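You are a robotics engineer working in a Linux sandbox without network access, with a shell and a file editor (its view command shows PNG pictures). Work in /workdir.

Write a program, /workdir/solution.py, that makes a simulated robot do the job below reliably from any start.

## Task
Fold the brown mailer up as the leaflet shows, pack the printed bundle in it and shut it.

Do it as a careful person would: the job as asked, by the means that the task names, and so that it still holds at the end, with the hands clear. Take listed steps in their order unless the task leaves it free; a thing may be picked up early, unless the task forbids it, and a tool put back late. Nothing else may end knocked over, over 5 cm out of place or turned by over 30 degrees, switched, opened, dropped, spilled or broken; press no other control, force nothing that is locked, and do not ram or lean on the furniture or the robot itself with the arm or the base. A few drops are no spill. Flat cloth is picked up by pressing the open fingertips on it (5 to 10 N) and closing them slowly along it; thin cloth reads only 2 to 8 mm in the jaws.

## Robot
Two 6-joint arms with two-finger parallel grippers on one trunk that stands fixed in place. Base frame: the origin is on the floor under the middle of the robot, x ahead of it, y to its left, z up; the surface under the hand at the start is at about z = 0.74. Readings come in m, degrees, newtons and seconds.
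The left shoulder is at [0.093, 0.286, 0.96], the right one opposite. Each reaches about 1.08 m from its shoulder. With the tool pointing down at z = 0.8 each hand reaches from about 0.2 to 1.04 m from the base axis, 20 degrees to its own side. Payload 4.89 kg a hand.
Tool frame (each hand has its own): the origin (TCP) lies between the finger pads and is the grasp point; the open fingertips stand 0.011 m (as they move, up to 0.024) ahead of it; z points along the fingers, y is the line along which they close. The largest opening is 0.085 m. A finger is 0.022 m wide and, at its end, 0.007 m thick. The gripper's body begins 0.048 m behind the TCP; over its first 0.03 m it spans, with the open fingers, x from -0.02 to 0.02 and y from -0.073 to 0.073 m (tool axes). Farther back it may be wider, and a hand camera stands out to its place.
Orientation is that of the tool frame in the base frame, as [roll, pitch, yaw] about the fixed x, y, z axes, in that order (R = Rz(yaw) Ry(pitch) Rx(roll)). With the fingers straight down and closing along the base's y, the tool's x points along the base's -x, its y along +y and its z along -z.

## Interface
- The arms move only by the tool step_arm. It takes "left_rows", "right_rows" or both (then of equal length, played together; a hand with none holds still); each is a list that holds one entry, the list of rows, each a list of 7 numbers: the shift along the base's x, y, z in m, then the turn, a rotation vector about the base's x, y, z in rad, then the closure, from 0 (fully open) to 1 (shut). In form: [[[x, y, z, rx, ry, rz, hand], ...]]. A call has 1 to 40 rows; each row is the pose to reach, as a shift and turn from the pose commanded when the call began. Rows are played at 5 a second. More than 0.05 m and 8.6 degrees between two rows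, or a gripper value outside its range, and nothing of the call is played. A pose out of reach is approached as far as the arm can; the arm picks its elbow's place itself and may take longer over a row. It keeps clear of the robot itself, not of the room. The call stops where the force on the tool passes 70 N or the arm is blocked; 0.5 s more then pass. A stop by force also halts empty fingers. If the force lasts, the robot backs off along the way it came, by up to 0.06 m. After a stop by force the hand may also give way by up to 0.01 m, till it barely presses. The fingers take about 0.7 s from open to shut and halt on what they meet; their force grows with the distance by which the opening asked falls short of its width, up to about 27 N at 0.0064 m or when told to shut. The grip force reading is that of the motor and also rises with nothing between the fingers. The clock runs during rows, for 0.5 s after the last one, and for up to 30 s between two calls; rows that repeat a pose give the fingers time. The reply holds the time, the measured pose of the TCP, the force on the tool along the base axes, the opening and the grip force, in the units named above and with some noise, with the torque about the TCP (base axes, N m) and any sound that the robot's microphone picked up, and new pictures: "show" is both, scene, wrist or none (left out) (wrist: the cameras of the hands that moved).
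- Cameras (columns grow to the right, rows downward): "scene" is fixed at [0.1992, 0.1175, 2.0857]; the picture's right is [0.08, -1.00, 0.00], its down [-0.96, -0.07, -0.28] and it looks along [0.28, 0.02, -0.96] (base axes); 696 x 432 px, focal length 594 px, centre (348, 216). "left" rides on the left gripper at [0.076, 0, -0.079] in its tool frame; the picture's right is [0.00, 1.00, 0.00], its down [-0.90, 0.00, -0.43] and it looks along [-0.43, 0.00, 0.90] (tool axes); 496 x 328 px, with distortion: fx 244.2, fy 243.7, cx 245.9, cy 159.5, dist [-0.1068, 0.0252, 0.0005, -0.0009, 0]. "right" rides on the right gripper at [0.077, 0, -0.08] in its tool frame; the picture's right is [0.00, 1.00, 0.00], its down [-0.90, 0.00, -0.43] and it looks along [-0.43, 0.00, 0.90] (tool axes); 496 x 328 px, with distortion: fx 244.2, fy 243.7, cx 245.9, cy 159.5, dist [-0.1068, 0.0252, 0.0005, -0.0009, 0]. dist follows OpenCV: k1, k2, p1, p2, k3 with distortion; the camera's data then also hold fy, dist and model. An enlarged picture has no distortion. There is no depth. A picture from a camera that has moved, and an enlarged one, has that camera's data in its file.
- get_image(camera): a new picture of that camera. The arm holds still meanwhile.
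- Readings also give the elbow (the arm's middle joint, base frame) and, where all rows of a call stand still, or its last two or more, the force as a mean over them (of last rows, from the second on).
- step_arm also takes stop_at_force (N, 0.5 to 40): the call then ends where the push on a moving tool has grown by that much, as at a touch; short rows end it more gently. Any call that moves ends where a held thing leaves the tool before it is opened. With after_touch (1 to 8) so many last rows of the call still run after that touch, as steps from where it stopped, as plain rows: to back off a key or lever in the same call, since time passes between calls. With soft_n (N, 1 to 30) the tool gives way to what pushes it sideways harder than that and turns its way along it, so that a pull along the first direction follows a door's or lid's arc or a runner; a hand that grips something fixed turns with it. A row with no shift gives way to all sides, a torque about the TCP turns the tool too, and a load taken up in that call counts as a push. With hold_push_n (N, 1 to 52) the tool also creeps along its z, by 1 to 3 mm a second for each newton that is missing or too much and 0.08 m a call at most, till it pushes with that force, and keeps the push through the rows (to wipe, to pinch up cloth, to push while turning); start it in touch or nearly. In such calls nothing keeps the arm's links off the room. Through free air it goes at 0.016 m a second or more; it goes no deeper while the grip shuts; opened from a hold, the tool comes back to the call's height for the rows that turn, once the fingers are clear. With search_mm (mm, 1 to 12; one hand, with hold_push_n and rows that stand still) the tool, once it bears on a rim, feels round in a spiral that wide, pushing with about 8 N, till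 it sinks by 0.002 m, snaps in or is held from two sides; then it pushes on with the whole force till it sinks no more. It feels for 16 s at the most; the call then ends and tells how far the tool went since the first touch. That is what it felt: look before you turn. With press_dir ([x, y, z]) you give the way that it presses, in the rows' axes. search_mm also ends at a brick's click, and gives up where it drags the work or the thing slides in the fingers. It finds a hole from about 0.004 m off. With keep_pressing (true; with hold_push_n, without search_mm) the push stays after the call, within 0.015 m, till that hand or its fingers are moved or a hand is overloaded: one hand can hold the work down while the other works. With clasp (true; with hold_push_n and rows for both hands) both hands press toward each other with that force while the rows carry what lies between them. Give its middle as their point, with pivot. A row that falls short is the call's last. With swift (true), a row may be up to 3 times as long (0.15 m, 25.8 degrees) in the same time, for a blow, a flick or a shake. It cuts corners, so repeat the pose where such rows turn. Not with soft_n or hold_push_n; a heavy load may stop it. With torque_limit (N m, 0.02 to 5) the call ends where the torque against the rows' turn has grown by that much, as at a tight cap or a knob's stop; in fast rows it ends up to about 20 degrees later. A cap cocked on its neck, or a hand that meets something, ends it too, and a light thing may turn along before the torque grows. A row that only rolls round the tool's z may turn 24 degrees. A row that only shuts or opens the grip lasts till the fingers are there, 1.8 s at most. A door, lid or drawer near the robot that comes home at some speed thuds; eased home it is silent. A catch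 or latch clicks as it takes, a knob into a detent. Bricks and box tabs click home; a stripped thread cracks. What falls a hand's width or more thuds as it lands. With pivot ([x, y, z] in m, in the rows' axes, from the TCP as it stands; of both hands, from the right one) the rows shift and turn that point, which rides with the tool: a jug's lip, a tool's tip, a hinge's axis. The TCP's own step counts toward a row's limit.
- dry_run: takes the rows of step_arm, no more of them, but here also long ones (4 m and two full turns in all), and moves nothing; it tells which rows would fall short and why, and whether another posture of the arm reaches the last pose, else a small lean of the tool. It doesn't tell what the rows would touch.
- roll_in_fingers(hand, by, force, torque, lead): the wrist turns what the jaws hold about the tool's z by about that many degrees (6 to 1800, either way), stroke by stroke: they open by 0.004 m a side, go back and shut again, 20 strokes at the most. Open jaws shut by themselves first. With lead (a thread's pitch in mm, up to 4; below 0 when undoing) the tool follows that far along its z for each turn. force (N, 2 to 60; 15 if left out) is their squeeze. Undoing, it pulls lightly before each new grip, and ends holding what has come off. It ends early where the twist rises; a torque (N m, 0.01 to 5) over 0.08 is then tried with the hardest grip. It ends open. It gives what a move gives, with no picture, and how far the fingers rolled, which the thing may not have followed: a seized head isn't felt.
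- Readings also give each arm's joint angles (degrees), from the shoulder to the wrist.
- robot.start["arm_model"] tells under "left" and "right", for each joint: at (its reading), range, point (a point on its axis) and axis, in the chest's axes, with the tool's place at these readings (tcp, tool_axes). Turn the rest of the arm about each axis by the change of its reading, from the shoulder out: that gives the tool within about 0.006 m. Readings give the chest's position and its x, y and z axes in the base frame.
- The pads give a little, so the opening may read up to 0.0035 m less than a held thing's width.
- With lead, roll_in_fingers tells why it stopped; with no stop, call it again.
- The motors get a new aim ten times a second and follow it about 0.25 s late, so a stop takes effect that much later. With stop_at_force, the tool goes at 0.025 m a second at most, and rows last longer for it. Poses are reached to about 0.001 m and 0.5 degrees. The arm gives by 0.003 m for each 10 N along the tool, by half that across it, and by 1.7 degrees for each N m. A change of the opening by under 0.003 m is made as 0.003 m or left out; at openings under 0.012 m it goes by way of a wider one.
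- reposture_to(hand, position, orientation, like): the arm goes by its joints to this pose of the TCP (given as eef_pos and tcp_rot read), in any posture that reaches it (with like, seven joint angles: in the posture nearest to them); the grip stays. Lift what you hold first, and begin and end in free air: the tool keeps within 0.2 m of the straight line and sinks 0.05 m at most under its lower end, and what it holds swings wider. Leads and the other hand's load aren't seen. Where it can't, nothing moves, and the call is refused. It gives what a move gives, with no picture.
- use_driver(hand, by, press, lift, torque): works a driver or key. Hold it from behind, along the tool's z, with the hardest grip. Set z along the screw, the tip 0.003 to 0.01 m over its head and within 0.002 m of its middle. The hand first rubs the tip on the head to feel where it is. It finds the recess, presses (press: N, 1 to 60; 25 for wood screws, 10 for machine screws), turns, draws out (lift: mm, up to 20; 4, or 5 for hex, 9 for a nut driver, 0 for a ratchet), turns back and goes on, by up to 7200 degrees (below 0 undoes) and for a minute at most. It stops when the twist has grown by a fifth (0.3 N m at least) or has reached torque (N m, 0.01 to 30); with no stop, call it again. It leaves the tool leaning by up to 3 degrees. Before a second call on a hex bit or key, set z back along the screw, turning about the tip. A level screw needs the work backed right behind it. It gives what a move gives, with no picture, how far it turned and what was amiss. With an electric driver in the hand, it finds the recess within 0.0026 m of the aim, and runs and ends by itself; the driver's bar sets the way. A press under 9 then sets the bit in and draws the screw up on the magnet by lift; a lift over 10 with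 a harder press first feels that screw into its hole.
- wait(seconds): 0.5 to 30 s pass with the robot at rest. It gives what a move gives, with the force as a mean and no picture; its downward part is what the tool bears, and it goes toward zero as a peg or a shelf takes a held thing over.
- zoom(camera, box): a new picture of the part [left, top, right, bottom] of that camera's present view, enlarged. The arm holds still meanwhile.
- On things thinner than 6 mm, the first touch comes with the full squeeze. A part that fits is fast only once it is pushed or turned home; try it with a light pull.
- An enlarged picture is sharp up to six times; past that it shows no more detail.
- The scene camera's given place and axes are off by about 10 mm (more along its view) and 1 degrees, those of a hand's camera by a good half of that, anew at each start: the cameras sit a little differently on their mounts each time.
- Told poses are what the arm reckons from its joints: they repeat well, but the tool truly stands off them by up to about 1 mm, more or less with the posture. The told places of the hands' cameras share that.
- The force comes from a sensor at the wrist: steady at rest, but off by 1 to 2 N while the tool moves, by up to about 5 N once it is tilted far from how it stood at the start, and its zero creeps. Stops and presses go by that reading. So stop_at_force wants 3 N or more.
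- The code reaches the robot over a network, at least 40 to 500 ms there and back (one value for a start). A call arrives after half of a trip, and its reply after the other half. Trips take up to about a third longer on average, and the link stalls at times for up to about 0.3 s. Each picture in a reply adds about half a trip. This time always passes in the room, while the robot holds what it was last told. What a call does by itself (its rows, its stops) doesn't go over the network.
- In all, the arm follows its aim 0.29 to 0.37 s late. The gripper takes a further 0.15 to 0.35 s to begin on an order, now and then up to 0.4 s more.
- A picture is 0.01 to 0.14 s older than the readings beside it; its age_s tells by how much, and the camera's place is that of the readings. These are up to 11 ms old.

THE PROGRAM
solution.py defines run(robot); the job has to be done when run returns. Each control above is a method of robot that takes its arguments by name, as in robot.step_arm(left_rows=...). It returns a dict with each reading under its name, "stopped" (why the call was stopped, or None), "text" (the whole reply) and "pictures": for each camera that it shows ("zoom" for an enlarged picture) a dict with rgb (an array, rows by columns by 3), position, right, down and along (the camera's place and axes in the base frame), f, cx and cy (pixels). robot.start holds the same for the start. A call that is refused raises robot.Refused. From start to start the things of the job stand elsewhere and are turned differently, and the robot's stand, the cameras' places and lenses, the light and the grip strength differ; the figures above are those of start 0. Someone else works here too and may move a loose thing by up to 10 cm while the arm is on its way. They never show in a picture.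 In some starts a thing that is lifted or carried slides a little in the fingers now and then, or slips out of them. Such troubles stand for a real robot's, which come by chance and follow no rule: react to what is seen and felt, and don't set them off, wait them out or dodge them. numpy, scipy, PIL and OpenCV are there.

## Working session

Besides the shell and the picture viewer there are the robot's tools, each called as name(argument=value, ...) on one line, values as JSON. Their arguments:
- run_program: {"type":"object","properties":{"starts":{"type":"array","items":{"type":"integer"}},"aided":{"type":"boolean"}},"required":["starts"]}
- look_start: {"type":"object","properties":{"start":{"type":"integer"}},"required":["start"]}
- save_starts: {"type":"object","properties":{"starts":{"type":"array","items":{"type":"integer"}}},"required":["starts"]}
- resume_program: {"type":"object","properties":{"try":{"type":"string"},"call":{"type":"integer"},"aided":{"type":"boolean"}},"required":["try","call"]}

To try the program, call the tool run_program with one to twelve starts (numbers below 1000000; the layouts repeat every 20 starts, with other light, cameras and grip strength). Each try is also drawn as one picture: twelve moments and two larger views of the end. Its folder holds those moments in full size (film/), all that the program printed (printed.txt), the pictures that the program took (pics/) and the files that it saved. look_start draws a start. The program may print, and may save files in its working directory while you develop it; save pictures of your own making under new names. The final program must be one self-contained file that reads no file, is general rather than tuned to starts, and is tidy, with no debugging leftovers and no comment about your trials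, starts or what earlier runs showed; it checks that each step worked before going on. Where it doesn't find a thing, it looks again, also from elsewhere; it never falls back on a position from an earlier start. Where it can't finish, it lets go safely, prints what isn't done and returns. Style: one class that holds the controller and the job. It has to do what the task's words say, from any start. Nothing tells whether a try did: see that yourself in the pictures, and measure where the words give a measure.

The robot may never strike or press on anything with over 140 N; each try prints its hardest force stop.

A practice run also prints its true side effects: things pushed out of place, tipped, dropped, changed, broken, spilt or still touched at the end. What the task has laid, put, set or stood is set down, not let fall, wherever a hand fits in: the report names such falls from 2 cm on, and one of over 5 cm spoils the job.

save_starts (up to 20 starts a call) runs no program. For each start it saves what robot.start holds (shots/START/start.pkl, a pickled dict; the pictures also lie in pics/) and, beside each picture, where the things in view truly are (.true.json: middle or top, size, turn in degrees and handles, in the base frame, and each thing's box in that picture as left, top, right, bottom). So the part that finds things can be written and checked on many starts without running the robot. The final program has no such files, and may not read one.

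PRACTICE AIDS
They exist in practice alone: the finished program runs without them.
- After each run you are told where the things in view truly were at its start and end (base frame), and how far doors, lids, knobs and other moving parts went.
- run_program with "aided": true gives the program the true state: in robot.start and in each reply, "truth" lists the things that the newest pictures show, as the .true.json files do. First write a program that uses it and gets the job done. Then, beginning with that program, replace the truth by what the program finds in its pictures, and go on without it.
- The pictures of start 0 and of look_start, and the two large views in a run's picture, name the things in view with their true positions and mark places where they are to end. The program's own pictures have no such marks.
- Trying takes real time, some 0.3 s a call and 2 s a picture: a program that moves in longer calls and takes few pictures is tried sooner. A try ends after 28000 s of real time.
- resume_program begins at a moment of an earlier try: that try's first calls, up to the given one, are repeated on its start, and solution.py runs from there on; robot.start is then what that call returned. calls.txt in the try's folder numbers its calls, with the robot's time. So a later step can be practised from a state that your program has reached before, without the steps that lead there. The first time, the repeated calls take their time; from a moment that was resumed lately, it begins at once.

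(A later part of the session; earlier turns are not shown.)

```bash
cd /workdir && cat src/4job.py; cat dev/build.sh dev/aid.py dev/off.py; ls dev; ls
```

```text
    # ------------------------------------------------------------------ room to work

    def crowding(self, poses, points, front):
        """For each pose, by how far points of the mailer's frame reach into the leaflet, the board or over the edge."""
        cos, sin = cos_sin(poses[:, 2:])
        x = poses[:, :1] + cos * points[:, 0] - sin * points[:, 1]
        y = poses[:, 1:2] + sin * points[:, 0] + cos * points[:, 1]
        cos, sin = cos_sin(self.board[2])
        dx, dy = x - self.board[0], y - self.board[1]
        overlaps = [np.minimum(BOARD[0] / 2 - np.abs(cos * dx + sin * dy),
                               BOARD[1] / 2 - np.abs(cos * dy - sin * dx)).max(1) + 12]
        if self.limits[1]:
            overlaps.append((x - self.limits[1][0] - self.limits[1][1] * y).max(1) + 8)
        if self.limits[-1]:
            overlaps.append(2 * (self.limits[-1][0] + self.limits[-1][1] * poses[:, 1] + front - poses[:, 0]))
        return np.maximum(overlaps, 0).sum(0)

    def footprint(self):
        (origin, axes), (turns, shifts) = self.frame(), self.panel_frames()
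        points = np.einsum('nij,nj->ni', turns[self.owner], self.marks[:, 0]) + shifts[self.owner]
        return axes.inv().apply(points - origin)[::3, :2]

    def make_room(self, front, back, side):
        """Slides the mailer, if need be, to where it lies square and in reach, with so much room round its middle."""
        room = vec(*((x, back) for x in range(-100, 101, 50)), *((k * side, y) for k in (-1, 1) for y in range(-80, 81, 20)))
        grid = np.stack(np.meshgrid(np.arange(300, 560, 4.0), np.arange(-100, 440, 8.0), [SQUARE]), -1).reshape(-1, 3)
        for _ in range(5):
            body, now = self.footprint(), self.pose()
            poses = np.vstack([grid, now])
            cost = (self.crowding(poses, np.vstack([body, room]), front) + 0.1 * np.abs(poses[:, 0] - 470)
                    + 0.03 * np.abs(poses[:, 1] - 200))
            goal = grid[cost[:-1].argmin()]
            if cost[-1] < cost.min() + 3 and abs(now[2] - SQUARE) < 4:
                return
            shares = np.linspace(0, 1, 7)[1:, None]
            ways = [now + (goal - now) * shares + np.sin(np.pi * shares) * (dx, dy, 0)
                    for dx in (0, -20, -40, -60) for dy in (0, 25, -25, 50, -50)]
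            self.drag(min(ways, key=lambda way: self.crowding(way, body, 20).sum()))
        raise RuntimeError('the mailer could not be slid to a place with room round it')

    def drag(self, way):
        """Slides the mailer through poses with a light press of both hands."""
        self.side = 1
        lying = abs(self.known['left outer wall']) < 10 and abs(self.known['right outer wall']) < 10
        spread, top = (150, CARD) if lying else (60, CARD + BUNDLE[2] * self.packed())

        def both(height, poses=(None,)):
            return [[self.touch((end * spread, 0, top + height), tool(0, end * 20), pose=pose) for pose in poses]
                    for end in (1, -1)]

        start = self.pose()
        self.move(*both(85), rest=1)
        if self.look() < 10:
            self.move(*both(6), step=20)
            self.move(*both(-3), step=4, rest=1)
            self.move(*both(-3, list(way + self.pose() - start)), step=8)
            self.shift_pose(way[-1] - start)
            self.move(*both(85))
        self.move(self.home(), self.home(-1), rest=1)
        self.look(anywhere=True)

    # ------------------------------------------------------------------ folding

    def fold(self, name, push, top, wanted, limit, dwell=10):
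        """Over-folds a panel with `push`, further each time, until it springs back to about the wanted angle."""
        for _ in range(4):
            if self.known[name] > wanted - 4:
                return
            push(top, dwell)
            self.move(self.home(), rest=1)
            self.look({name: (0, 124)})
            if self.known[name] > 45:
                top += 1.7 * (wanted - self.known[name])
                top, dwell = min(top, limit), 30 if top > limit else dwell
        if self.known[name] < wanted - 12:
            raise RuntimeError(f'the {name} stays at {self.known[name]:.0f} degrees')

    def lifter(self, heading, crease, flipped=False):
        """Goals for the open fingers' leading corners, by distance beyond a crease and height."""
        def goal(distance, height, lean=0, skew=0, roll=0):
            rotation = (turn('z', heading + np.degrees(skew / 67)) * turn('y', -np.degrees(roll / 67))
                        * tool(180 * flipped, 0, -lean))
            return self.tip(turn('z', heading).apply([0, -crease - distance, height]), rotation, 60,
                            (11 if flipped else -11, 0, 0))
        return goal

    def pry(self, goal, edge, push):
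        """Gets under a flat panel's edge: one finger lifts it by friction, then the other takes it over lower down.

        Returns a maker of goals that follow the edge up.
        """
        self.move(goal(edge + 9, 70, 0, 6))
        self.move(goal(edge + 9, 5, 0, 6), step=15)
        self.move(goal(edge + 9, -1.5, 0, 6), step=3)
        table, give = self.tip_now(self.worker)[2] + 0.1, push / 3
        self.move([goal(edge + 9, table + 0.6, 0, 6), goal(edge + 6, table, 0, 6), goal(edge + 3 - give, table, 0, 6)], step=3)
        start, inward = goal(edge + 9, table, 0, 6)[0], goal(edge + 8, table, 0, 6)[0]
        edge += 6 - (self.measured(self.worker)[0] - start) @ (inward - start)
        near = edge - give
        self.move(goal(near + 3, table, 0, 6))
        self.move(goal(near + 3, table + 3, 0, 6, 6), rest=1)
        self.move([goal(near + 0.8, table + 3, 0, 0, 6), goal(near + 3, table + 3, 0, -6, 6),
                   goal(near + 3, table + 1, 0, -6, 0), goal(near, table + 1.5)])
        return near - 0.7, table

    @staticmethod
    def under_edge(goal, radius, table, stations):
        """Goals at which an edge at each (angle, height on the fingers, lean) rides on the fingers."""
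        return [goal(radius * cos_sin(angle)[0] - high * cos_sin(lean)[1],
                     table + radius * cos_sin(angle)[1] - high * cos_sin(lean)[0], lean) for angle, high, lean in stations]

    def front_wall(self):
        self.side = 1
        self.hold((0, 6, CARD), tool(-90, 0, 35), 30, [self.hover((-120, 0, 150), tool(-60, -10, 20))])
        self.fold('front wall', self.push_front_wall, 156, 90, 168)
        self.release()

    def push_front_wall(self, top, dwell):
        goal, rest = self.lifter(0, WALL_Y), self.known['front wall']

        def face(angle):
            cos, sin = cos_sin(angle)
            return goal(41 * cos + 1.5 * sin, 1.5 + 41 * sin - 1.5 * cos, 10)

        self.move(goal(70, 110))
        radius, table = WALL - 4, 0
        if rest < 10:
            radius, table = self.pry(goal, WALL, 10)
        else:
            self.move(goal(WALL * cos_sin(rest)[0] + 15, max(2, WALL * cos_sin(rest)[1] - 14), 10), step=15)
        stations = [(14, 6, 8), (22, 6, 15), (32, 8, 15), (45, 10, 15), (60, 12, 15)]
        self.move(self.under_edge(goal, radius, table, [station for station in stations if station[0] > rest])
                  + [face(angle) for angle in np.linspace(max(75, rest - 5), top, 8)], step=7)
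        self.wait(dwell)
        self.move([face(angle) for angle in np.linspace(top, 60, 6)] + [goal(40, 110)], step=15)

    def back_wall(self):
        """The lid's crease would give before the back wall's, so that one is broken first, with the floor as a lever."""
        def pinch(tilt, opening=0.0, radius=16, press=0):
            angle = self.known['front wall'] + 0.8 * tilt
            (cos, sin), (wall_cos, wall_sin) = cos_sin(tilt), cos_sin(angle)
            return self.tip((50, WALL_Y - 2 * WALL_Y * cos - radius * wall_cos, 1.5 + 2 * WALL_Y * sin + radius * wall_sin - press),
                            turn('x', 90 - angle) * tool(90, 15), opening)

        self.side = 1
        self.hold((-45, 70, CARD), tool(-90, -20, 35), 28, [self.hover((-120, 20, 150), tool(-60, -15, 20))])
        self.move(pinch(0, 30, 90))
        self.move(pinch(0, 30), step=20)
        self.move(pinch(0), rest=2)
        self.move([pinch(tilt) for tilt in (*np.linspace(0, 78, 8)[1:], 65, 52, 38)], step=10)
        self.holding = False
        self.move(holder=[self.touch((-45, 70, 13), tool(-90, -20, 35)), self.tip((-110, 130, 170), tool(-80, -15, 25))])
        self.move([pinch(tilt) for tilt in (28, 19, 9, 0)] + [pinch(0, press=2)], self.tip((-110, 190, 200), tool(-40, -10, 10)), step=10)
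        let_go = [pinch(0, 30)] * 3 + [pinch(0, 30, 90)]

        self.side = -1
        self.move([self.tip((20, 240, 200), tool()), self.tip((-65, 264, 150), tool()), self.tip((-65, 264, 25), tool())])
        self.move([self.behind_lid(angle) for angle in (14, 22, 30, 38, 45)], step=10)
        self.move(holder=let_go)
        self.known['back wall'] = 45
        self.hold((-150, -10, CARD), tool(90, -55), 34, [self.tip((-130, -50, 120), tool(0, -20))], {'back wall': (0, 60)})
        self.fold('back wall', self.push_back_wall, 152, 90, 156, 15)
        self.release()

    def behind_lid(self, angle, radius=WALL + LID + FLAP):
        """The worker's goal at the outside of the back wall, lid and tuck flap, which stand at an angle."""
        cos, sin = cos_sin(angle)
        drop = np.interp(angle, (14, 30, 80, 105), (12, 22, 22, 0))
        return self.touch((-65, WALL_Y + radius * cos + 1.5 * sin, 1.5 + radius * sin - 1.5 * cos - drop),
                          tool(0, 0, np.interp(angle, (90, 125), (0, 22))), (0, -sin, min(cos, 0)))

    def push_back_wall(self, top, dwell):
        rest = self.known['back wall']
        if rest > 55:
            self.move([self.tip((190, 130, 240), tool()), self.tip((-65, 170, 240), tool()), self.behind_lid(rest - 12)])
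        stations = [(55, 199), (68, 199), (80, 199), (95, 190), (108, 175), (120, 150), (132, 100), (141, 60)]
        stations = [station for station in stations if station[0] > rest - 8]
        self.move([self.behind_lid(*station) for station in stations], step=14)
        self.move(self.behind_lid(top, 43), step=6)
        self.wait(dwell)
        self.move([self.behind_lid(*station) for station in ((141, 60), (132, 100), (120, 150), (108, 175), (95, 190), (80, 199), (62, 199))]
                  + [self.tip((-65, 170, 240), tool()), self.tip((190, 130, 240), tool())], step=20)

    def ears(self, side):
        self.side = side
        self.hold((-10, 0, CARD), tool(0, -22))
        for end, name in ((1, 'back ear'), (-1, 'front ear')):
            self.fold(f'{self.worker} {name}', lambda top, dwell: self.push_ear(end, name, top, dwell), 160, 90, 172)

    def push_ear(self, end, name, top, dwell):
        def face(angle, gap=0.0, shift=(0, 0, 0)):
            cos, sin = cos_sin(angle)
            along, normal = vec(cos, -end * sin, 0), vec(-sin, -end * cos, 0)
            rotation = tool() if end < 0 else tool(90, np.interp(angle, (60, 160), (28, 5)), -np.interp(angle, (60, 160), (20, 30)))
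            shaft = rotation.apply([0, 0, -1])
            higher = shaft / shaft[2] * (24, 24, 0)
            thickness = np.abs(rotation.inv().apply(normal)) @ (11, 7, 0)
            return self.tip(vec(EAR_X, end * WALL_Y, 22) + 30 * along - normal * (1.5 + thickness + gap)
                            - higher * np.clip(higher @ normal / 4, 0, 1) + shift, rotation)

        start = self.known[f'{self.worker} {name}'] - 20
        self.move([face(start, 6, (0, 0, 88))] if end < 0 else
                  [self.tip((215, 30, 90), tool(90, 20, -10)), face(start, 6, (45, 0, 23))])
        self.move(face(start, 6), step=20)
        self.move([face(angle) for angle in np.linspace(start + 15, top, 11)], step=10)
        self.wait(dwell)
        self.move([face(angle) for angle in np.linspace(top, 70, 6)] + [face(70, 8)]
                  + [face(70, 8, (0, 0, 80) if end < 0 else (45, 0, 60))], step=15)

    def straighten_walls(self):
        """Folding the ears drags the long walls outward; an ear on a leaning wall would hold its side wall up."""
        rotation = tool(0, 15)
        self.look({'front wall': (66, 104), 'back wall': (66, 104)})
        if self.known['front wall'] < 87:
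            way = [self.tip((90, -90, 130), rotation), self.tip((90, -85, 42), rotation)]
            self.move(way)
            self.move(self.tip((90, -60, 42), rotation), step=6, rest=4)
            self.move(way[::-1] + [self.home()])
        if self.known['back wall'] < 87:
            way = [self.tip((200, 0, 230), rotation), self.tip((170, 125, 230), rotation), self.tip((80, 125, 180), rotation)]
            self.move(way)
            self.move(self.tip((80, 52, 180), rotation), step=10, rest=4)
            self.move(way[::-1] + [self.home()], rest=1)
        self.look({'front wall': (66, 104), 'back wall': (66, 104)})

    def side_wall(self):
        outer, top, inner = (f'{self.worker} {name}' for name in ('outer wall', 'wall top', 'inner wall'))
        for _ in range(3):
            if self.known[outer] > 15:
                break
            self.raise_side()
            self.look({outer: (0, 60), top: (-4, 40)})
        self.heard = []
        self.roll_side()
        self.known.update({outer: 89.5, top: 91, inner: 88, 'front wall': 89, 'back wall': 89,
                           f'{self.worker} front ear': 89.5, f'{self.worker} back ear': 89.5})
        self.look({outer: (30, 100)})
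        if self.known[outer] < 84:
            raise RuntimeError(f'the {self.worker} side wall did not lock')

    def raise_side(self):
        crease = SIDE_X + WALL + STRIP / 2
        goal = self.lifter(90, crease, flipped=True)

        def arc(angle, radius, lean):
            return goal(radius * cos_sin(angle)[0] + SIDE_X - crease, 1.5 + radius * cos_sin(angle)[1], lean)

        self.move(self.tip((230, -10, 110), tool(), 60))
        radius, table = self.pry(goal, 52.4, 8)
        self.move(self.under_edge(goal, radius, table, ((14, 6, 8), (22, 6, 15), (32, 8, 22), (45, 12, 32), (52, 20, 45))), step=6)
        self.move([arc(14, 76, 50), arc(25, 72, 50), arc(45, 70, 48), arc(70, 70, 45)], step=8)
        self.move([arc(50, 70, 48), arc(25, 72, 50), arc(15, 120, 45), arc(30, 160, 20)], step=15)
        self.move(self.home(), rest=1)

    def roll_side(self):
        """Stands the side up, rolls its inner wall over the ears between the fingers and seats the tab in its slot."""
        def arc(angle, radius, lean):
            return self.touch((SIDE_X + radius * cos_sin(angle)[0], 0, 1.5 + radius * cos_sin(angle)[1]), tool(0, lean), (-1, 0, 0))

        def roll(angle, radius, opening=None):
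            (cos, sin), (half_cos, half_sin) = cos_sin(angle), cos_sin(angle / 2)
            x = SIDE_X - STRIP * half_sin - radius * sin + 1.5 * cos + 7 * (angle < 90)
            opening = opening or SIDE_X + 1.7 - x
            return self.tip((x + opening / 2, 0, RIM + STRIP * half_cos + radius * cos + 1.5 * sin), tool(), opening)
< truncated lines 265-280 >
...       self.move([self.tip((EAR_X, 0, 90), tool()), self.home()], rest=1)

    # ------------------------------------------------------------------ packing

    def bundle_in_frame(self):
        """The bundle's x, y and turn in the mailer's frame, mirrored like the worker's goals."""
        origin, axes = self.frame()
        x, y, _ = axes.inv().apply(vec(*self.bundle[:2], 0) - origin)
        return x * self.side, y, ((self.bundle[2] - self.known['yaw'] + 90) % 180 - 90) * self.side

    def packed(self):
        x, y, _ = self.bundle_in_frame()
        return abs(x) < 20 and abs(y) < 35 and self.bundle[3] < RIM

    def look_at_bundle(self, heights):
        self.bundle = self.label_pose([self.picture(hand) for hand in HANDS], heights, self.bundle, 130)

    def pack(self):
        self.side = 1
        self.side = 1 if self.bundle_in_frame()[0] > 0 else -1
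        for _ in range(4):
            x, y, twist = self.bundle_in_frame()
            if self.packed() and abs(x) + 0.4 * abs(twist) < 2.5 and -12 < y < 15:
                return
            grip = self.pick_bundle()
            self.lay_bundle(grip)
            self.move(self.home(), rest=1)
            self.look()
            self.bundle = (*self.pose(), CARD + BUNDLE[2])
            self.look_at_bundle([CARD + BUNDLE[2]])
        raise RuntimeError('the bundle does not lie in the middle of the mailer')

    def carry(self, point, rotation):
        return (*self.tip(point, rotation, BUNDLE[1])[:2], 0.0)

    def pick_bundle(self):
        """Grips the bundle across its middle and brings it over the mailer."""
        for _ in range(4):
            x, y, twist = self.bundle_in_frame()
            rotation = tool((twist + 120) % 180 - 30)
            self.move(self.tip((x, y, 150), rotation, 70), rest=1)
            self.look_at_bundle([BUNDLE[2], BUNDLE[2] + BOARD[2]])
            if np.linalg.norm(vec(*self.bundle_in_frame()[:2]) - (x, y)) < 15:
                break
        x, y, twist = self.bundle_in_frame()
        rotation, grip = tool((twist + 120) % 180 - 30), self.bundle[3] - BUNDLE[2] / 2
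        self.move(self.tip((x, y, 60), rotation, 70))
        self.move(self.tip((x, y, grip), rotation, 70), step=12)
        self.move(self.tip((x, y, grip), rotation, 40))
        self.move(self.carry((x, y, grip), rotation), rest=2)
        self.move(self.carry((x, y, 48), rotation), step=10, carrying=True)
        self.move([self.carry((max(x, 330), y, 48), rotation), self.carry((330, -40, 48), tool(90)),
                   self.carry((265, -40, 48), tool(90)), self.carry((255, -40, 92), tool(90)),
                   self.carry((0, -30, 92), tool(90))], step=20, rest=1, carrying=True)

    def lay_bundle(self, grip):
        """Lowers the bundle, rolled a little so that the gripper clears the lid, until the floor takes it."""
        self.look()
        origin, axes = self.frame()
        held = self.tip_now(self.worker)
        self.bundle = (*(origin + axes.apply(held * (self.side, 1, 1)))[:2], self.known['yaw'], 112)
        self.look_at_bundle([112])
        x = held[0] - self.bundle_in_frame()[0]
        rotation = tool(90, 0, -10)
        self.move([self.carry((x, -2, 88), rotation), self.carry((x, -2, 36), rotation)], step=8, carrying=True)
        self.move(self.carry((x, -2, 25.5), rotation), step=3, rest=1, carrying=True)
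        self.move((*self.aim[self.worker][:2], BUNDLE[1] + 8), rest=3)
        self.move([self.tip((x, -10, 70), rotation, BUNDLE[1] + 8), self.tip((x, -32, 130), rotation, BUNDLE[1] + 8)], step=12)

    # ------------------------------------------------------------------ the lid

    def lid_wing(self, side):
        self.side = side
        self.hold((-40, -15, CARD + BUNDLE[2]), tool(0, -22, -25), 22)
        self.fold(f'{self.worker} lid wing', self.push_wing, 146, 84, 165, 3)

    def push_wing(self, top, dwell):
        def face(angle, gap=0.0):
            cos, sin = cos_sin(angle)
            normal = vec(-sin, -cos, 0)
            return self.touch(vec(WING_X, 52, RIM + 42) + 31 * vec(cos, -sin, 0) - normal * (1.5 + gap),
                              tool(0, 45, np.interp(angle, (0, 140), (12, -12))), normal)

        rest = self.known[f'{self.worker} lid wing']
        self.move([self.tip((230, 0, 150), tool(0, 30))] + [self.tip((200, 90, 130), tool(0, 45, 12))] * (rest < 45) + [face(rest, 14)])
        self.move([face(angle) for angle in np.linspace(rest, top, 11)], step=8)
        self.wait(dwell)
        self.move([face(angle) for angle in np.linspace(top, 65, 6)] + [face(65, 30)], step=12)

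    def tuck_flap(self):
        self.fold('tuck flap', self.push_flap, 150, 82, 165, 3)

    def push_flap(self, top, dwell):
        def on_flap(angle, radius, out=0.0):
            cos, sin = cos_sin(angle)
            return vec(50, 52 - radius * sin + out * cos, RIM + LID + radius * cos + out * sin)

        def pinch(angle, opening=0.0, radius=14):
            return self.tip(on_flap(angle, radius), tool(90, 0, -angle), opening)

        def edge(angle, above=1.5):
            return self.tip(on_flap(angle, FLAP) + (0, 0, above), tool(0, 15))

        def face(angle):
            return self.touch(on_flap(angle, 40, 1.5), tool(0, 15, -np.interp(angle, (90, 150), (0, 25))),
                              (0, -cos_sin(angle)[0], -cos_sin(angle)[1]))

        if self.known['tuck flap'] < 15:
            self.move([self.tip((150, 0, 240), tool(60), 30), pinch(0, 30, 70)])
            self.move(pinch(0, 30), step=15)
            self.move(pinch(0), rest=2)
            self.move([pinch(angle) for angle in (*range(6, 61, 6), 50, 40, 30)])
            self.move(pinch(30, 30), rest=2)
            self.move([pinch(30, 30, 75), self.tip((150, -20, 240), tool(0, 15)), self.home()], rest=1)
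            self.look({'tuck flap': (0, 60)})
        rest = self.known['tuck flap']
        self.move([self.tip((150, 0, 240), tool(0, 15)), edge(rest, 40), edge(rest, 7)])
        self.move([edge(angle) for angle in np.linspace(rest, max(90, rest), 7)]
                  + [face(angle) for angle in np.linspace(105, top, 5)], step=6)
        self.wait(dwell)
        self.move([face(angle) for angle in np.linspace(top, 60, 7)] + [self.tip((50, 0, 220), tool(0, 15))], step=12)

    def shut_lid(self):
        """One hand leads the lid down by its top corner; the other pushes the flap in behind the front wall."""
        def corner(slope, press=1.0):
            cos, sin = cos_sin(slope)
            return self.touch((-40, 52 - LID * cos, RIM + LID * sin + 1.5 - press), tool(0, -35))

        def flap(slope, angle, radius=33, gap=0.0):
            (cos, sin), (flap_cos, flap_sin) = cos_sin(slope), cos_sin(slope - angle)
            point = vec(12, 52 - LID * cos - radius * flap_cos, RIM + LID * sin + radius * flap_sin)
            return self.touch(point + vec(0, flap_sin, flap_cos) * (1.5 + gap), tool(0, 35, -12), (0, 1, -0.3))

        self.side = 1
        aside = self.tip((90, -110, 130), tool(0, 35, -12))
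        self.move(holder=[self.tip((-170, 0, 210), tool(0, -25)), corner(90, -45)], rest=1)
        self.look()
        self.move(aside, corner(90, -12))
        self.move(holder=[corner(*station) for station in ((90, 2), (84, 3), (78, 3), (70, 3), (62, 2), (54, 2), (46, 1), (38, 1))], step=5)
        self.move(flap(38, 70, 33, 15))
        self.move([flap(38, 90), flap(38, 101), flap(38, 116)], step=5)
        for slope, radius in ((32, 33), (27, 31), (21, 25)):
            self.move(flap(slope, 122, radius), corner(slope), step=5)
            if self.push(self.holder) > 20:
                raise RuntimeError('the lid is stuck')
        self.move([flap(21, 100, 25, 12), aside], step=10)
        for slope, press in ((14, 1), (7, 1), (0, 3), (0, 6)):
            self.move(holder=corner(slope, press), step=6, rest=1)
            if self.push(self.holder) > 25:
                break
        self.move(self.home(), [corner(0, -80), self.home(-1)], rest=1)
        self.known.update({'lid': 90, 'tuck flap': 90, 'left lid wing': 89, 'right lid wing': 89})
        self.look({'lid': (20, 94)})

    # ------------------------------------------------------------------ the job

    def steps(self):
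        return [
            ('survey', self.survey),
            ('room', lambda: self.make_room(125, 280, 290)),
            ('front', self.front_wall),
            ('back', self.back_wall),
            ('room', lambda: self.make_room(100, 150, 300)),
            ('right ears', lambda: (self.ears(1), self.release())),
            ('left ears', lambda: self.ears(-1)),
            ('straighten', self.straighten_walls),
            ('left side', lambda: (self.side_wall(), self.release())),
            ('right side', lambda: (setattr(self, 'side', 1), self.hold((-10, 0, CARD), tool(0, -22)), self.side_wall(), self.release())),
            ('pack', self.pack),
            ('left wing', lambda: (self.lid_wing(-1), self.release())),
            ('right wing', lambda: self.lid_wing(1)),
            ('tuck', lambda: (self.tuck_flap(), self.release())),
            ('shut', self.shut_lid)]


def run(robot):
    MailerJob(robot).work()
#!/bin/bash
# build.sh            final file
# build.sh eX.py [run call]   with the harness and the experiment's run()
cd /workdir; cat src/1head.py src/2arms.py src/3eyes.py src/4job.py > solution.py
if [ -n "$1" ]; then
  if [ -n "$2" ]; then python3 -c "
import json,glob
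print('STATE=',repr(json.load(open(glob.glob('runs/$2_*/hist.json')[0]))['$3']))" >> solution.py; else echo "STATE=None" >> solution.py; fi
  cat dev/aid.py dev/$1 >> solution.py
fi
python3 -m py_compile solution.py


# ======== development harness: logs pictures and the truth, may steer by the truth ========
import pickle, json, time, traceback
np.set_printoptions(precision=1, suppress=True, linewidth=170)
def short(n): return ''.join(w[0] for w in n.split()).upper()
class Spy:
    "counts calls and gathers the truth"
    def __init__(s, robot):
        s._r=robot; s.start=robot.start; s.Refused=robot.Refused; s.n=0; s.truth={}; s.fresh={}; s.take(robot.start)
    def take(s,r):
        t=r.get('truth')
        if t:
            t=t['things'] if isinstance(t,dict) else t
            t={x['name'].replace('brown mailer ',''):x for x in t}; s.truth.update(t); s.fresh.update(t)
    def __getattr__(s,k):
        f=getattr(s._r,k)
        def g(**kw):
            r=f(**kw); s.n+=1; s.take(r)
            for l in r.get('text','').splitlines():
                if not re.match(r'(t:|taken|chest|stopped: None|stops so|truth|(left|right)_|(left|right) joints allow)',l) and 'times as' not in l: print(f'   *[{s.n}]',l[:110].replace('; the commanded pose is now the measured one',''))
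            return r
        return g
def true_pose(T):
    A=[];B=[]
    if 'brown mailer' in T: A.append((0,0)); B.append(T['brown mailer']['centre'][:2])
    for n,q in {'left outer wall':(-127.2,0),'right outer wall':(127.2,0),'back wall':(0,51.3),'front wall':(0,-51.3)}.items():
        if n in T: A.append(q); B.append(T[n]['pivot'][:2])
    if len(A)<3: return None if 'brown mailer' not in T else vec(*T['brown mailer']['centre'][:2],T['brown mailer']['yaw']/1000)*1000
    A=np.array(A);B=np.array(B)*1000; a=A-A.mean(0); b=B-B.mean(0)
    yaw=np.degrees(np.arctan2((a[:,0]*b[:,1]-a[:,1]*b[:,0]).sum(),(a*b).sum()))
    return vec(*(B.mean(0)-turn('z',yaw).apply([*A.mean(0),0])[:2]),yaw)
class Dev(MailerJob):
    STEER=False; KEEP=('known','aim','side','holding','bundle','board','limits')
    def __init__(s,robot):
        s.shots=[]; s.log=[]; s.hist={}
        super().__init__(Spy(robot))
        if STATE:
            st=pickle.loads(bytes.fromhex(STATE)); s.robot.n=st.pop('n'); s.robot.truth={**st.pop('truth'),**s.robot.truth}; s.__dict__.update(st)
    def snap(s,tag):
        s.hist[s.robot.n]=pickle.dumps({**{k:getattr(s,k) for k in s.KEEP},'n':s.robot.n,'truth':{k:v for k,v in s.robot.truth.items() if 'bundle' in k or 'leaflet' in k}}).hex()
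        json.dump(s.hist,open('hist.json','w')); print(f"== {tag} @{s.robot.n} t={s.reading['t']:.0f}")
    def picture(s,camera,raw=None):
        p=super().picture(camera,raw)
        s.shots.append({**{k:v for k,v in p.items() if k not in('rgb','layers')},'png':cv2.imencode('.png',p['rgb'])[1],'reading':{k:v for k,v in s.reading.items() if k.endswith(('eef_pos','tcp_rot','width'))}})
        return p
    def record(s,tag,before,**kw):
        s.log.append(dict(tag=tag,n=s.robot.n,shots=s.shots,before=before,after=dict(s.known),truth=dict(s.robot.truth),fresh=list(s.robot.fresh),side=s.side,holding=s.holding,**kw)); s.shots=[]
        pickle.dump(s.log[-1],open(f'look{s.robot.n:03d}.pkl','wb'))
    def survey(s):
        before=dict(s.known)
        try: return super().survey()
        finally:
            s.record('survey',before); p=true_pose(s.robot.truth)
            if p is not None: print('survey err',s.pose()-p,'z %.1f'%s.known['z'],*[vec(*(s.known[h,k] for k in range(6))) for h in HANDS])
"offline helpers: load logged looks, draw the model"
import sys,pickle,glob,time,types,os
src=''.join(open(f'/workdir/src/{n}.py').read() for n in ('1head','2arms','3eyes','4job'))+'\nSTATE=None\n'+open('/workdir/dev/aid.py').read()
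exec(compile(src,'sol','exec'),globals())
class R0: Refused=Exception; start=pickle.load(open('/workdir/shots/4/start.pkl','rb'))
def job():
    return MailerJob(R0())
def pics(s,L):
    out=[]
    for p in L['shots']:
        s.reading=p['reading']; out.append(MailerJob.picture(s,p['camera'],{**p,'rgb':cv2.imdecode(p['png'],1)}))
    return out
def looks(run): return [pickle.load(open(f,'rb')) for f in sorted(glob.glob(f'/workdir/runs/{run}/look*.pkl'))]
def uv(s,p,P):
    h,w=p['rgb'].shape[:2]; g=np.dstack(np.meshgrid(np.arange(w),np.arange(h))).astype('f4')
    return s.read_at({**p,'layers':g},P[None])[0]
def draw(s,p,k=2,mask=True):
    im=p['rgb'][...,::-1].astype(float); im=np.clip(im*min(2,125/im.mean()),0,255).astype('uint8'); im=cv2.resize(im,None,fx=k,fy=k,interpolation=cv2.INTER_CUBIC)
    got=[]; o=s.read_at
    def spy(pic,pts):
        got.append(pts); return o(pic,pts)
    s.read_at=spy; own,mo,ma=s.edges(p,1); del s.read_at
    if len(own):
        line=got[-2]; Q=uv(s,p,line[:,line.shape[1]//2])
        for q,m in zip(Q,ma.max(1)):
            if np.isfinite(q).all(): cv2.circle(im,(int((q[0]+.5)*k),int((q[1]+.5)*k)),1,(0,255,0) if m>.3 else (0,0,255),-1)
    return im
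def sheet(ims,cols=2,f='/workdir/dev/a.png'):
    h=max(i.shape[0] for i in ims); w=max(i.shape[1] for i in ims)
    ims=[cv2.copyMakeBorder(i,0,h-i.shape[0],0,w-i.shape[1],0) for i in ims]
    while len(ims)%cols: ims.append(ims[0]*0)
    cv2.imwrite(f,np.vstack([np.hstack(ims[i:i+cols]) for i in range(0,len(ims),cols)]))
a.png
aid.py
build.sh
e1.py
e2.py
e3.py
fake.py
geom.py
lib.py
m0.png
m1.png
m2.png
m3.png
mk.sh
mont.py
off.py
pics.py
st.py
t.py
vis.py
__pycache__
dev
pics
runs
shots
solution.py
src
start0
```

```bash
cd /workdir && sed -n 255,285p src/4job.py; cat dev/e1.py dev/e2.py dev/e3.py | head -80; cat dev/fake.py; ls runs | tail -5
```

```text
    def roll_side(self):
        """Stands the side up, rolls its inner wall over the ears between the fingers and seats the tab in its slot."""
        def arc(angle, radius, lean):
            return self.touch((SIDE_X + radius * cos_sin(angle)[0], 0, 1.5 + radius * cos_sin(angle)[1]), tool(0, lean), (-1, 0, 0))

        def roll(angle, radius, opening=None):
            (cos, sin), (half_cos, half_sin) = cos_sin(angle), cos_sin(angle / 2)
            x = SIDE_X - STRIP * half_sin - radius * sin + 1.5 * cos + 7 * (angle < 90)
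            opening = opening or SIDE_X + 1.7 - x
            return self.tip((x + opening / 2, 0, RIM + STRIP * half_cos + radius * cos + 1.5 * sin), tool(), opening)

        def inside(x, z, opening, lean):
            return self.tip((x, 0, z), tool(0, lean), opening, (0, opening / 2, 0))

        rest = self.known[f'{self.worker} outer wall']
        self.move([arc(rest, 160, 15), arc(rest / 2, 125, 30), arc(rest - 6, 85, 35)])
        self.move([arc(40, 85, 33), arc(60, 85, 28), arc(80, 85, 20)], step=12)
        self.move([roll(20, 30, 20), roll(45, 33, 35), roll(70, 35, 50), roll(95, 35, 50), roll(115, 35, 42),
                   roll(130, 35), roll(145, 35)], step=8)
        self.move([inside(100, 20, 32, -2), inside(108, 16, 24, -4)], step=5)
        self.move([inside(115, 15, 18, -6), inside(119, 14, 15, -6), inside(124, 14, 15, -6)], step=3, rest=1)
        self.move(inside(124, 5, 15, -6), step=3, rest=1)
        self.move([inside(115, 5, 20, -4), inside(108, 8, 32, 0)], step=8)
        self.move([inside(108, 70, 32, 0), self.tip((EAR_X, 0, 70), tool())], rest=2)
        self.move(self.tip((EAR_X, 0, 48), tool()), step=5, rest=2)
        self.move([self.tip((EAR_X, 0, 90), tool()), self.home()], rest=1)

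    # ------------------------------------------------------------------ packing

    def bundle_in_frame(self):
        """The bundle's x, y and turn in the mailer's frame, mirrored like the worker's goals."""
def run(robot):
    s=Dev(robot); t=time.time(); s.survey(); print(time.time()-t)
def run(robot):
    s=Job(robot); s.only='FW BW L TF LLW RLW'; XA=-40; XB=12
    s.o=s.o+s.R.apply([0,5,0])
    A=tool(0,-35); B=tool(0,35,-12)
    def top(b,d=0,back=0): c,n=cs(b); return s.touch((XA,52-99.7*c+back,54.6+99.7*n+1.5-d),A,(0,0,-1))
    def on(b,a,r=33,gap=0):
        c,n=cs(b); dc,dn=cs(b-a); N=V(0,dn,dc)
        return s.touch(V(XB,52-99.7*c-r*dc,54.6+99.7*n+r*dn)+N*(1.5+gap),B,(0,1,-.3))
    for b,r in ((32,33),(27,31),(21,25)):
        s.go(left=top(b,1,-3),right=on(b,117,r),step=5); s.st(str(b))
        if s.force('left')[2]>27: return
    s.go(right=[on(21,100,25,12),s.P((60,-90,110),B,0)],step=8); s.st('free','l')
    for b,d in ((14,1),(7,1),(0,0),(0,3),(0,6)):
        s.go(left=top(b,d,0),step=6,rest=1); s.st(str(b),'l')
        if s.force('left')[2]>35: break
    s.go(left=top(0,-80),show='both'); s.st('off',''); s.wait(20); s.note(robot.get_image(camera='scene')); s.st('end','')
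def run(robot):
    s=Job(robot); s.frame_truth()
    s.drag(390,220,-90)
    s.front(); s.frame_truth()
    s.crack(); s.frame_truth()
    s.back(); s.frame_truth()
    s.floor_hold(); s.ear(False); s.ear(True)
    s.zoom((0,0,60))
"""kinematic stand-in for the robot: joint limits, reach and arm-to-arm clearance of a planned sequence"""
import numpy as np, pickle, sys, io, contextlib
from scipy.spatial.transform import Rotation as Rot
class Arm:
    def __init__(s,m):
        k=[0,1,3,4,5,6]; s.q0=np.radians(np.array(m['at'])[k]); s.rng=np.radians(np.array(m['range'])[k])
        s.p=np.array(m['point'])[k]+[0,0,.96]; s.a=np.array(m['axis'],float)[k]; s.a/=np.linalg.norm(s.a,axis=1)[:,None]
        s.t=np.array(m['tcp'])+[0,0,.96]; s.R=Rot.from_matrix(np.array(m['tool_axes']).T).as_matrix(); s.q=s.q0.copy()
    def fk(s,q):
        R=np.eye(3); t=np.zeros(3); P=[]; A=[]
        for i in range(6):
            P.append(R@s.p[i]+t); A.append(R@s.a[i]); r=Rot.from_rotvec(s.a[i]*(q[i]-s.q0[i])).as_matrix()
            t=t+R@(s.p[i]-r@s.p[i]); R=R@r
        return R@s.t+t,R@s.R,np.array(P),np.array(A)
    def ik(s,p,R):
        q=s.q.copy()
        for _ in range(30):
            t,r,P,A=s.fk(q); e=np.r_[p-t,Rot.from_matrix(R@r.T).as_rotvec()*.3]
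            if np.linalg.norm(e)<1e-5: break
            J=np.vstack([np.cross(A,t-P).T,A.T*.3]); q=q+np.clip(np.linalg.solve(J.T@J+1e-5*np.eye(6),J.T@e),-.2,.2)
        d=np.degrees(np.abs(q-s.q).max()); s.q=q; return np.linalg.norm(e),d
    def balls(s):
        t,r,P,A=s.fk(s.q); z=r[:,2]; B=[]
        def seg(a,b,rad,n): B.extend(np.r_[a+(b-a)*u,rad] for u in np.linspace(0,1,n))
        seg(P[1],P[2],.06,8); e=P[2]+A[2]*((P[3]-P[2])@A[2]); seg(P[2],e,.06,2); seg(e,P[3],.045,8); seg(P[3],P[4],.045,3); seg(P[4],P[5],.045,3)
        seg(P[5]+z*-.03,t-z*.10,.04,4); seg(t-z*.075-r[:,1]*.04,t-z*.075+r[:,1]*.04,.025,3); seg(t-z*.04,t+z*.01,.013,3)
        c=t+r[:,0]*.076-z*.079; seg(c,c,.022,1)
        return np.array(B)
class Fake:
    class Refused(Exception): pass
    def __init__(s,n=4):
        s.start=pickle.load(open(f'/workdir/shots/{n}/start.pkl','rb')); s.arm={h:Arm(s.start['arm_model'][h]) for h in ('left','right')}
        s.cmd={h:(np.array(s.start[h+'_eef_pos']),Rot.from_euler('xyz',s.start[h+'_tcp_rot'],degrees=True)) for h in s.arm}; s.w={h:.085 for h in s.arm}; s.n=0; s.t=0; s.log=[]
    def reply(s):
        r={'stopped':None,'text':'','pictures':{},'t':s.t}
        for h,(p,R) in s.cmd.items(): r.update({h+'_eef_pos':p,h+'_tcp_rot':R.as_euler('xyz',degrees=True),h+'_width':s.w[h],h+'_contact_force':np.zeros(3),h+'_ft_torque':np.zeros(3),h+'_grasp_force':0,h+'_joint angles':np.insert(np.degrees(s.arm[h].q),2,0)})
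        return r
    def step_arm(s,left_rows=None,right_rows=None,**k):
        s.n+=1; rows={h:r[0] for h,r in (('left',left_rows),('right',right_rows)) if r}; c0=dict(s.cmd); bad={}
        who=[f.function for f in __import__('inspect').stack()[2:4]]
        def note(k,v): bad[k]=min(bad.get(k,1e9),v)
        for i in range(len(next(iter(rows.values())))):
            s.t+=.2
            for h in rows:
                r=rows[h][i]; p=c0[h][0]+r[:3]; R=Rot.from_rotvec(r[3:6])*c0[h][1]; s.cmd[h]=(p,R); s.w[h]=.085*(1-r[6]); a=s.arm[h]
                e,d=a.ik(p,R.as_matrix())
                if e>1e-3: note(h+' unreachable',-e*1000)
                if d>25: note(h+' jump',-d)
                m=np.degrees(np.minimum(a.q-a.rng[:,0],a.rng[:,1]-a.q))
                for j in np.where(m<np.array([5,5,18,5,5,6]))[0]: note(f'{h} j{j+1}',m[j])
                if abs(np.sin(a.q[4]))<.25: note(h+' wrist-sing',np.degrees(np.arcsin(abs(np.sin(a.q[4])))))
            L,R_=s.arm['left'].balls(),s.arm['right'].balls()
            D=np.linalg.norm(L[:,None,:3]-R_[None,:,:3],axis=2)-L[:,None,3]-R_[None,:,3]
            if D.min()<float(__import__("os").environ.get("CL",.06)): i_,j_=np.unravel_index(D.argmin(),D.shape); note('arms',D.min()*1000); bad['at']=i_+j_/100
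            for h,B in (('left',L),('right',R_)):
                B=B[10:]; z=(B[:-4,2]-B[:-4,3]-.74).min()*1000
                if z<20: note(h+' table',z)
                c=np.hypot(np.maximum(B[:,0]-.16,0),np.maximum(B[:,2]-.797,0))-B[:,3]
                if c.min()<.02: note(h+' beam',c.min()*1000)
        s.t+=.7
        if bad: s.log.append(f'call {s.n} {who}: '+', '.join(f'{k} {v:.2f}' if k=='at' else f'{k} {v:.0f}' for k,v in bad.items()))
        return s.reply()
    def wait(s,seconds): s.n+=1; s.t+=seconds; return s.reply()
    def zoom(s,**k): s.n+=1; return s.reply()
    def get_image(s,**k): s.n+=1; return s.reply()
if __name__=='__main__':
    sys.path.insert(0,'/workdir'); import solution as S, os; os.chdir('/tmp')
    for xy in sys.argv[1:]:
        x,y=map(float,xy.split(','))
        def ft(s): s.o=S.V(x,y,740); s.R=S.Rz(-90)
        import collections; S.Lib.angs=lambda s:''; _i=S.Lib.__init__
        def ii(s,r,_i=_i): _i(s,r); s.truth=collections.defaultdict(lambda:dict(now=30,centre=[.5,-.15,.76],yaw=20))
        S.Lib.__init__=ii
        S.Lib.frame_truth=ft; S.Lib.snap=lambda s:0; S.Job.drag=lambda *a:0
        f=Fake()
        if getattr(S,'STATE',None):
            for h,(p,q,w) in S.STATE['cmd'].items():
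                p0,R0=f.cmd[h]; p=np.array(p)/1000; R=Rot.from_quat(q); rv=(R*R0.inv()).as_rotvec()
                for t in np.linspace(0,1,30): f.arm[h].ik(p0+(p-p0)*t,(Rot.from_rotvec(rv*t)*R0).as_matrix())
                f.cmd[h]=(p,R)
        with contextlib.redirect_stdout(io.StringIO()): S.run(f)
        print('==',xy,f.n,'calls',round(f.t),'s'); print(*f.log,sep='\n')
042_start4
043_start4
044_start0
044_start12
044_start19
```

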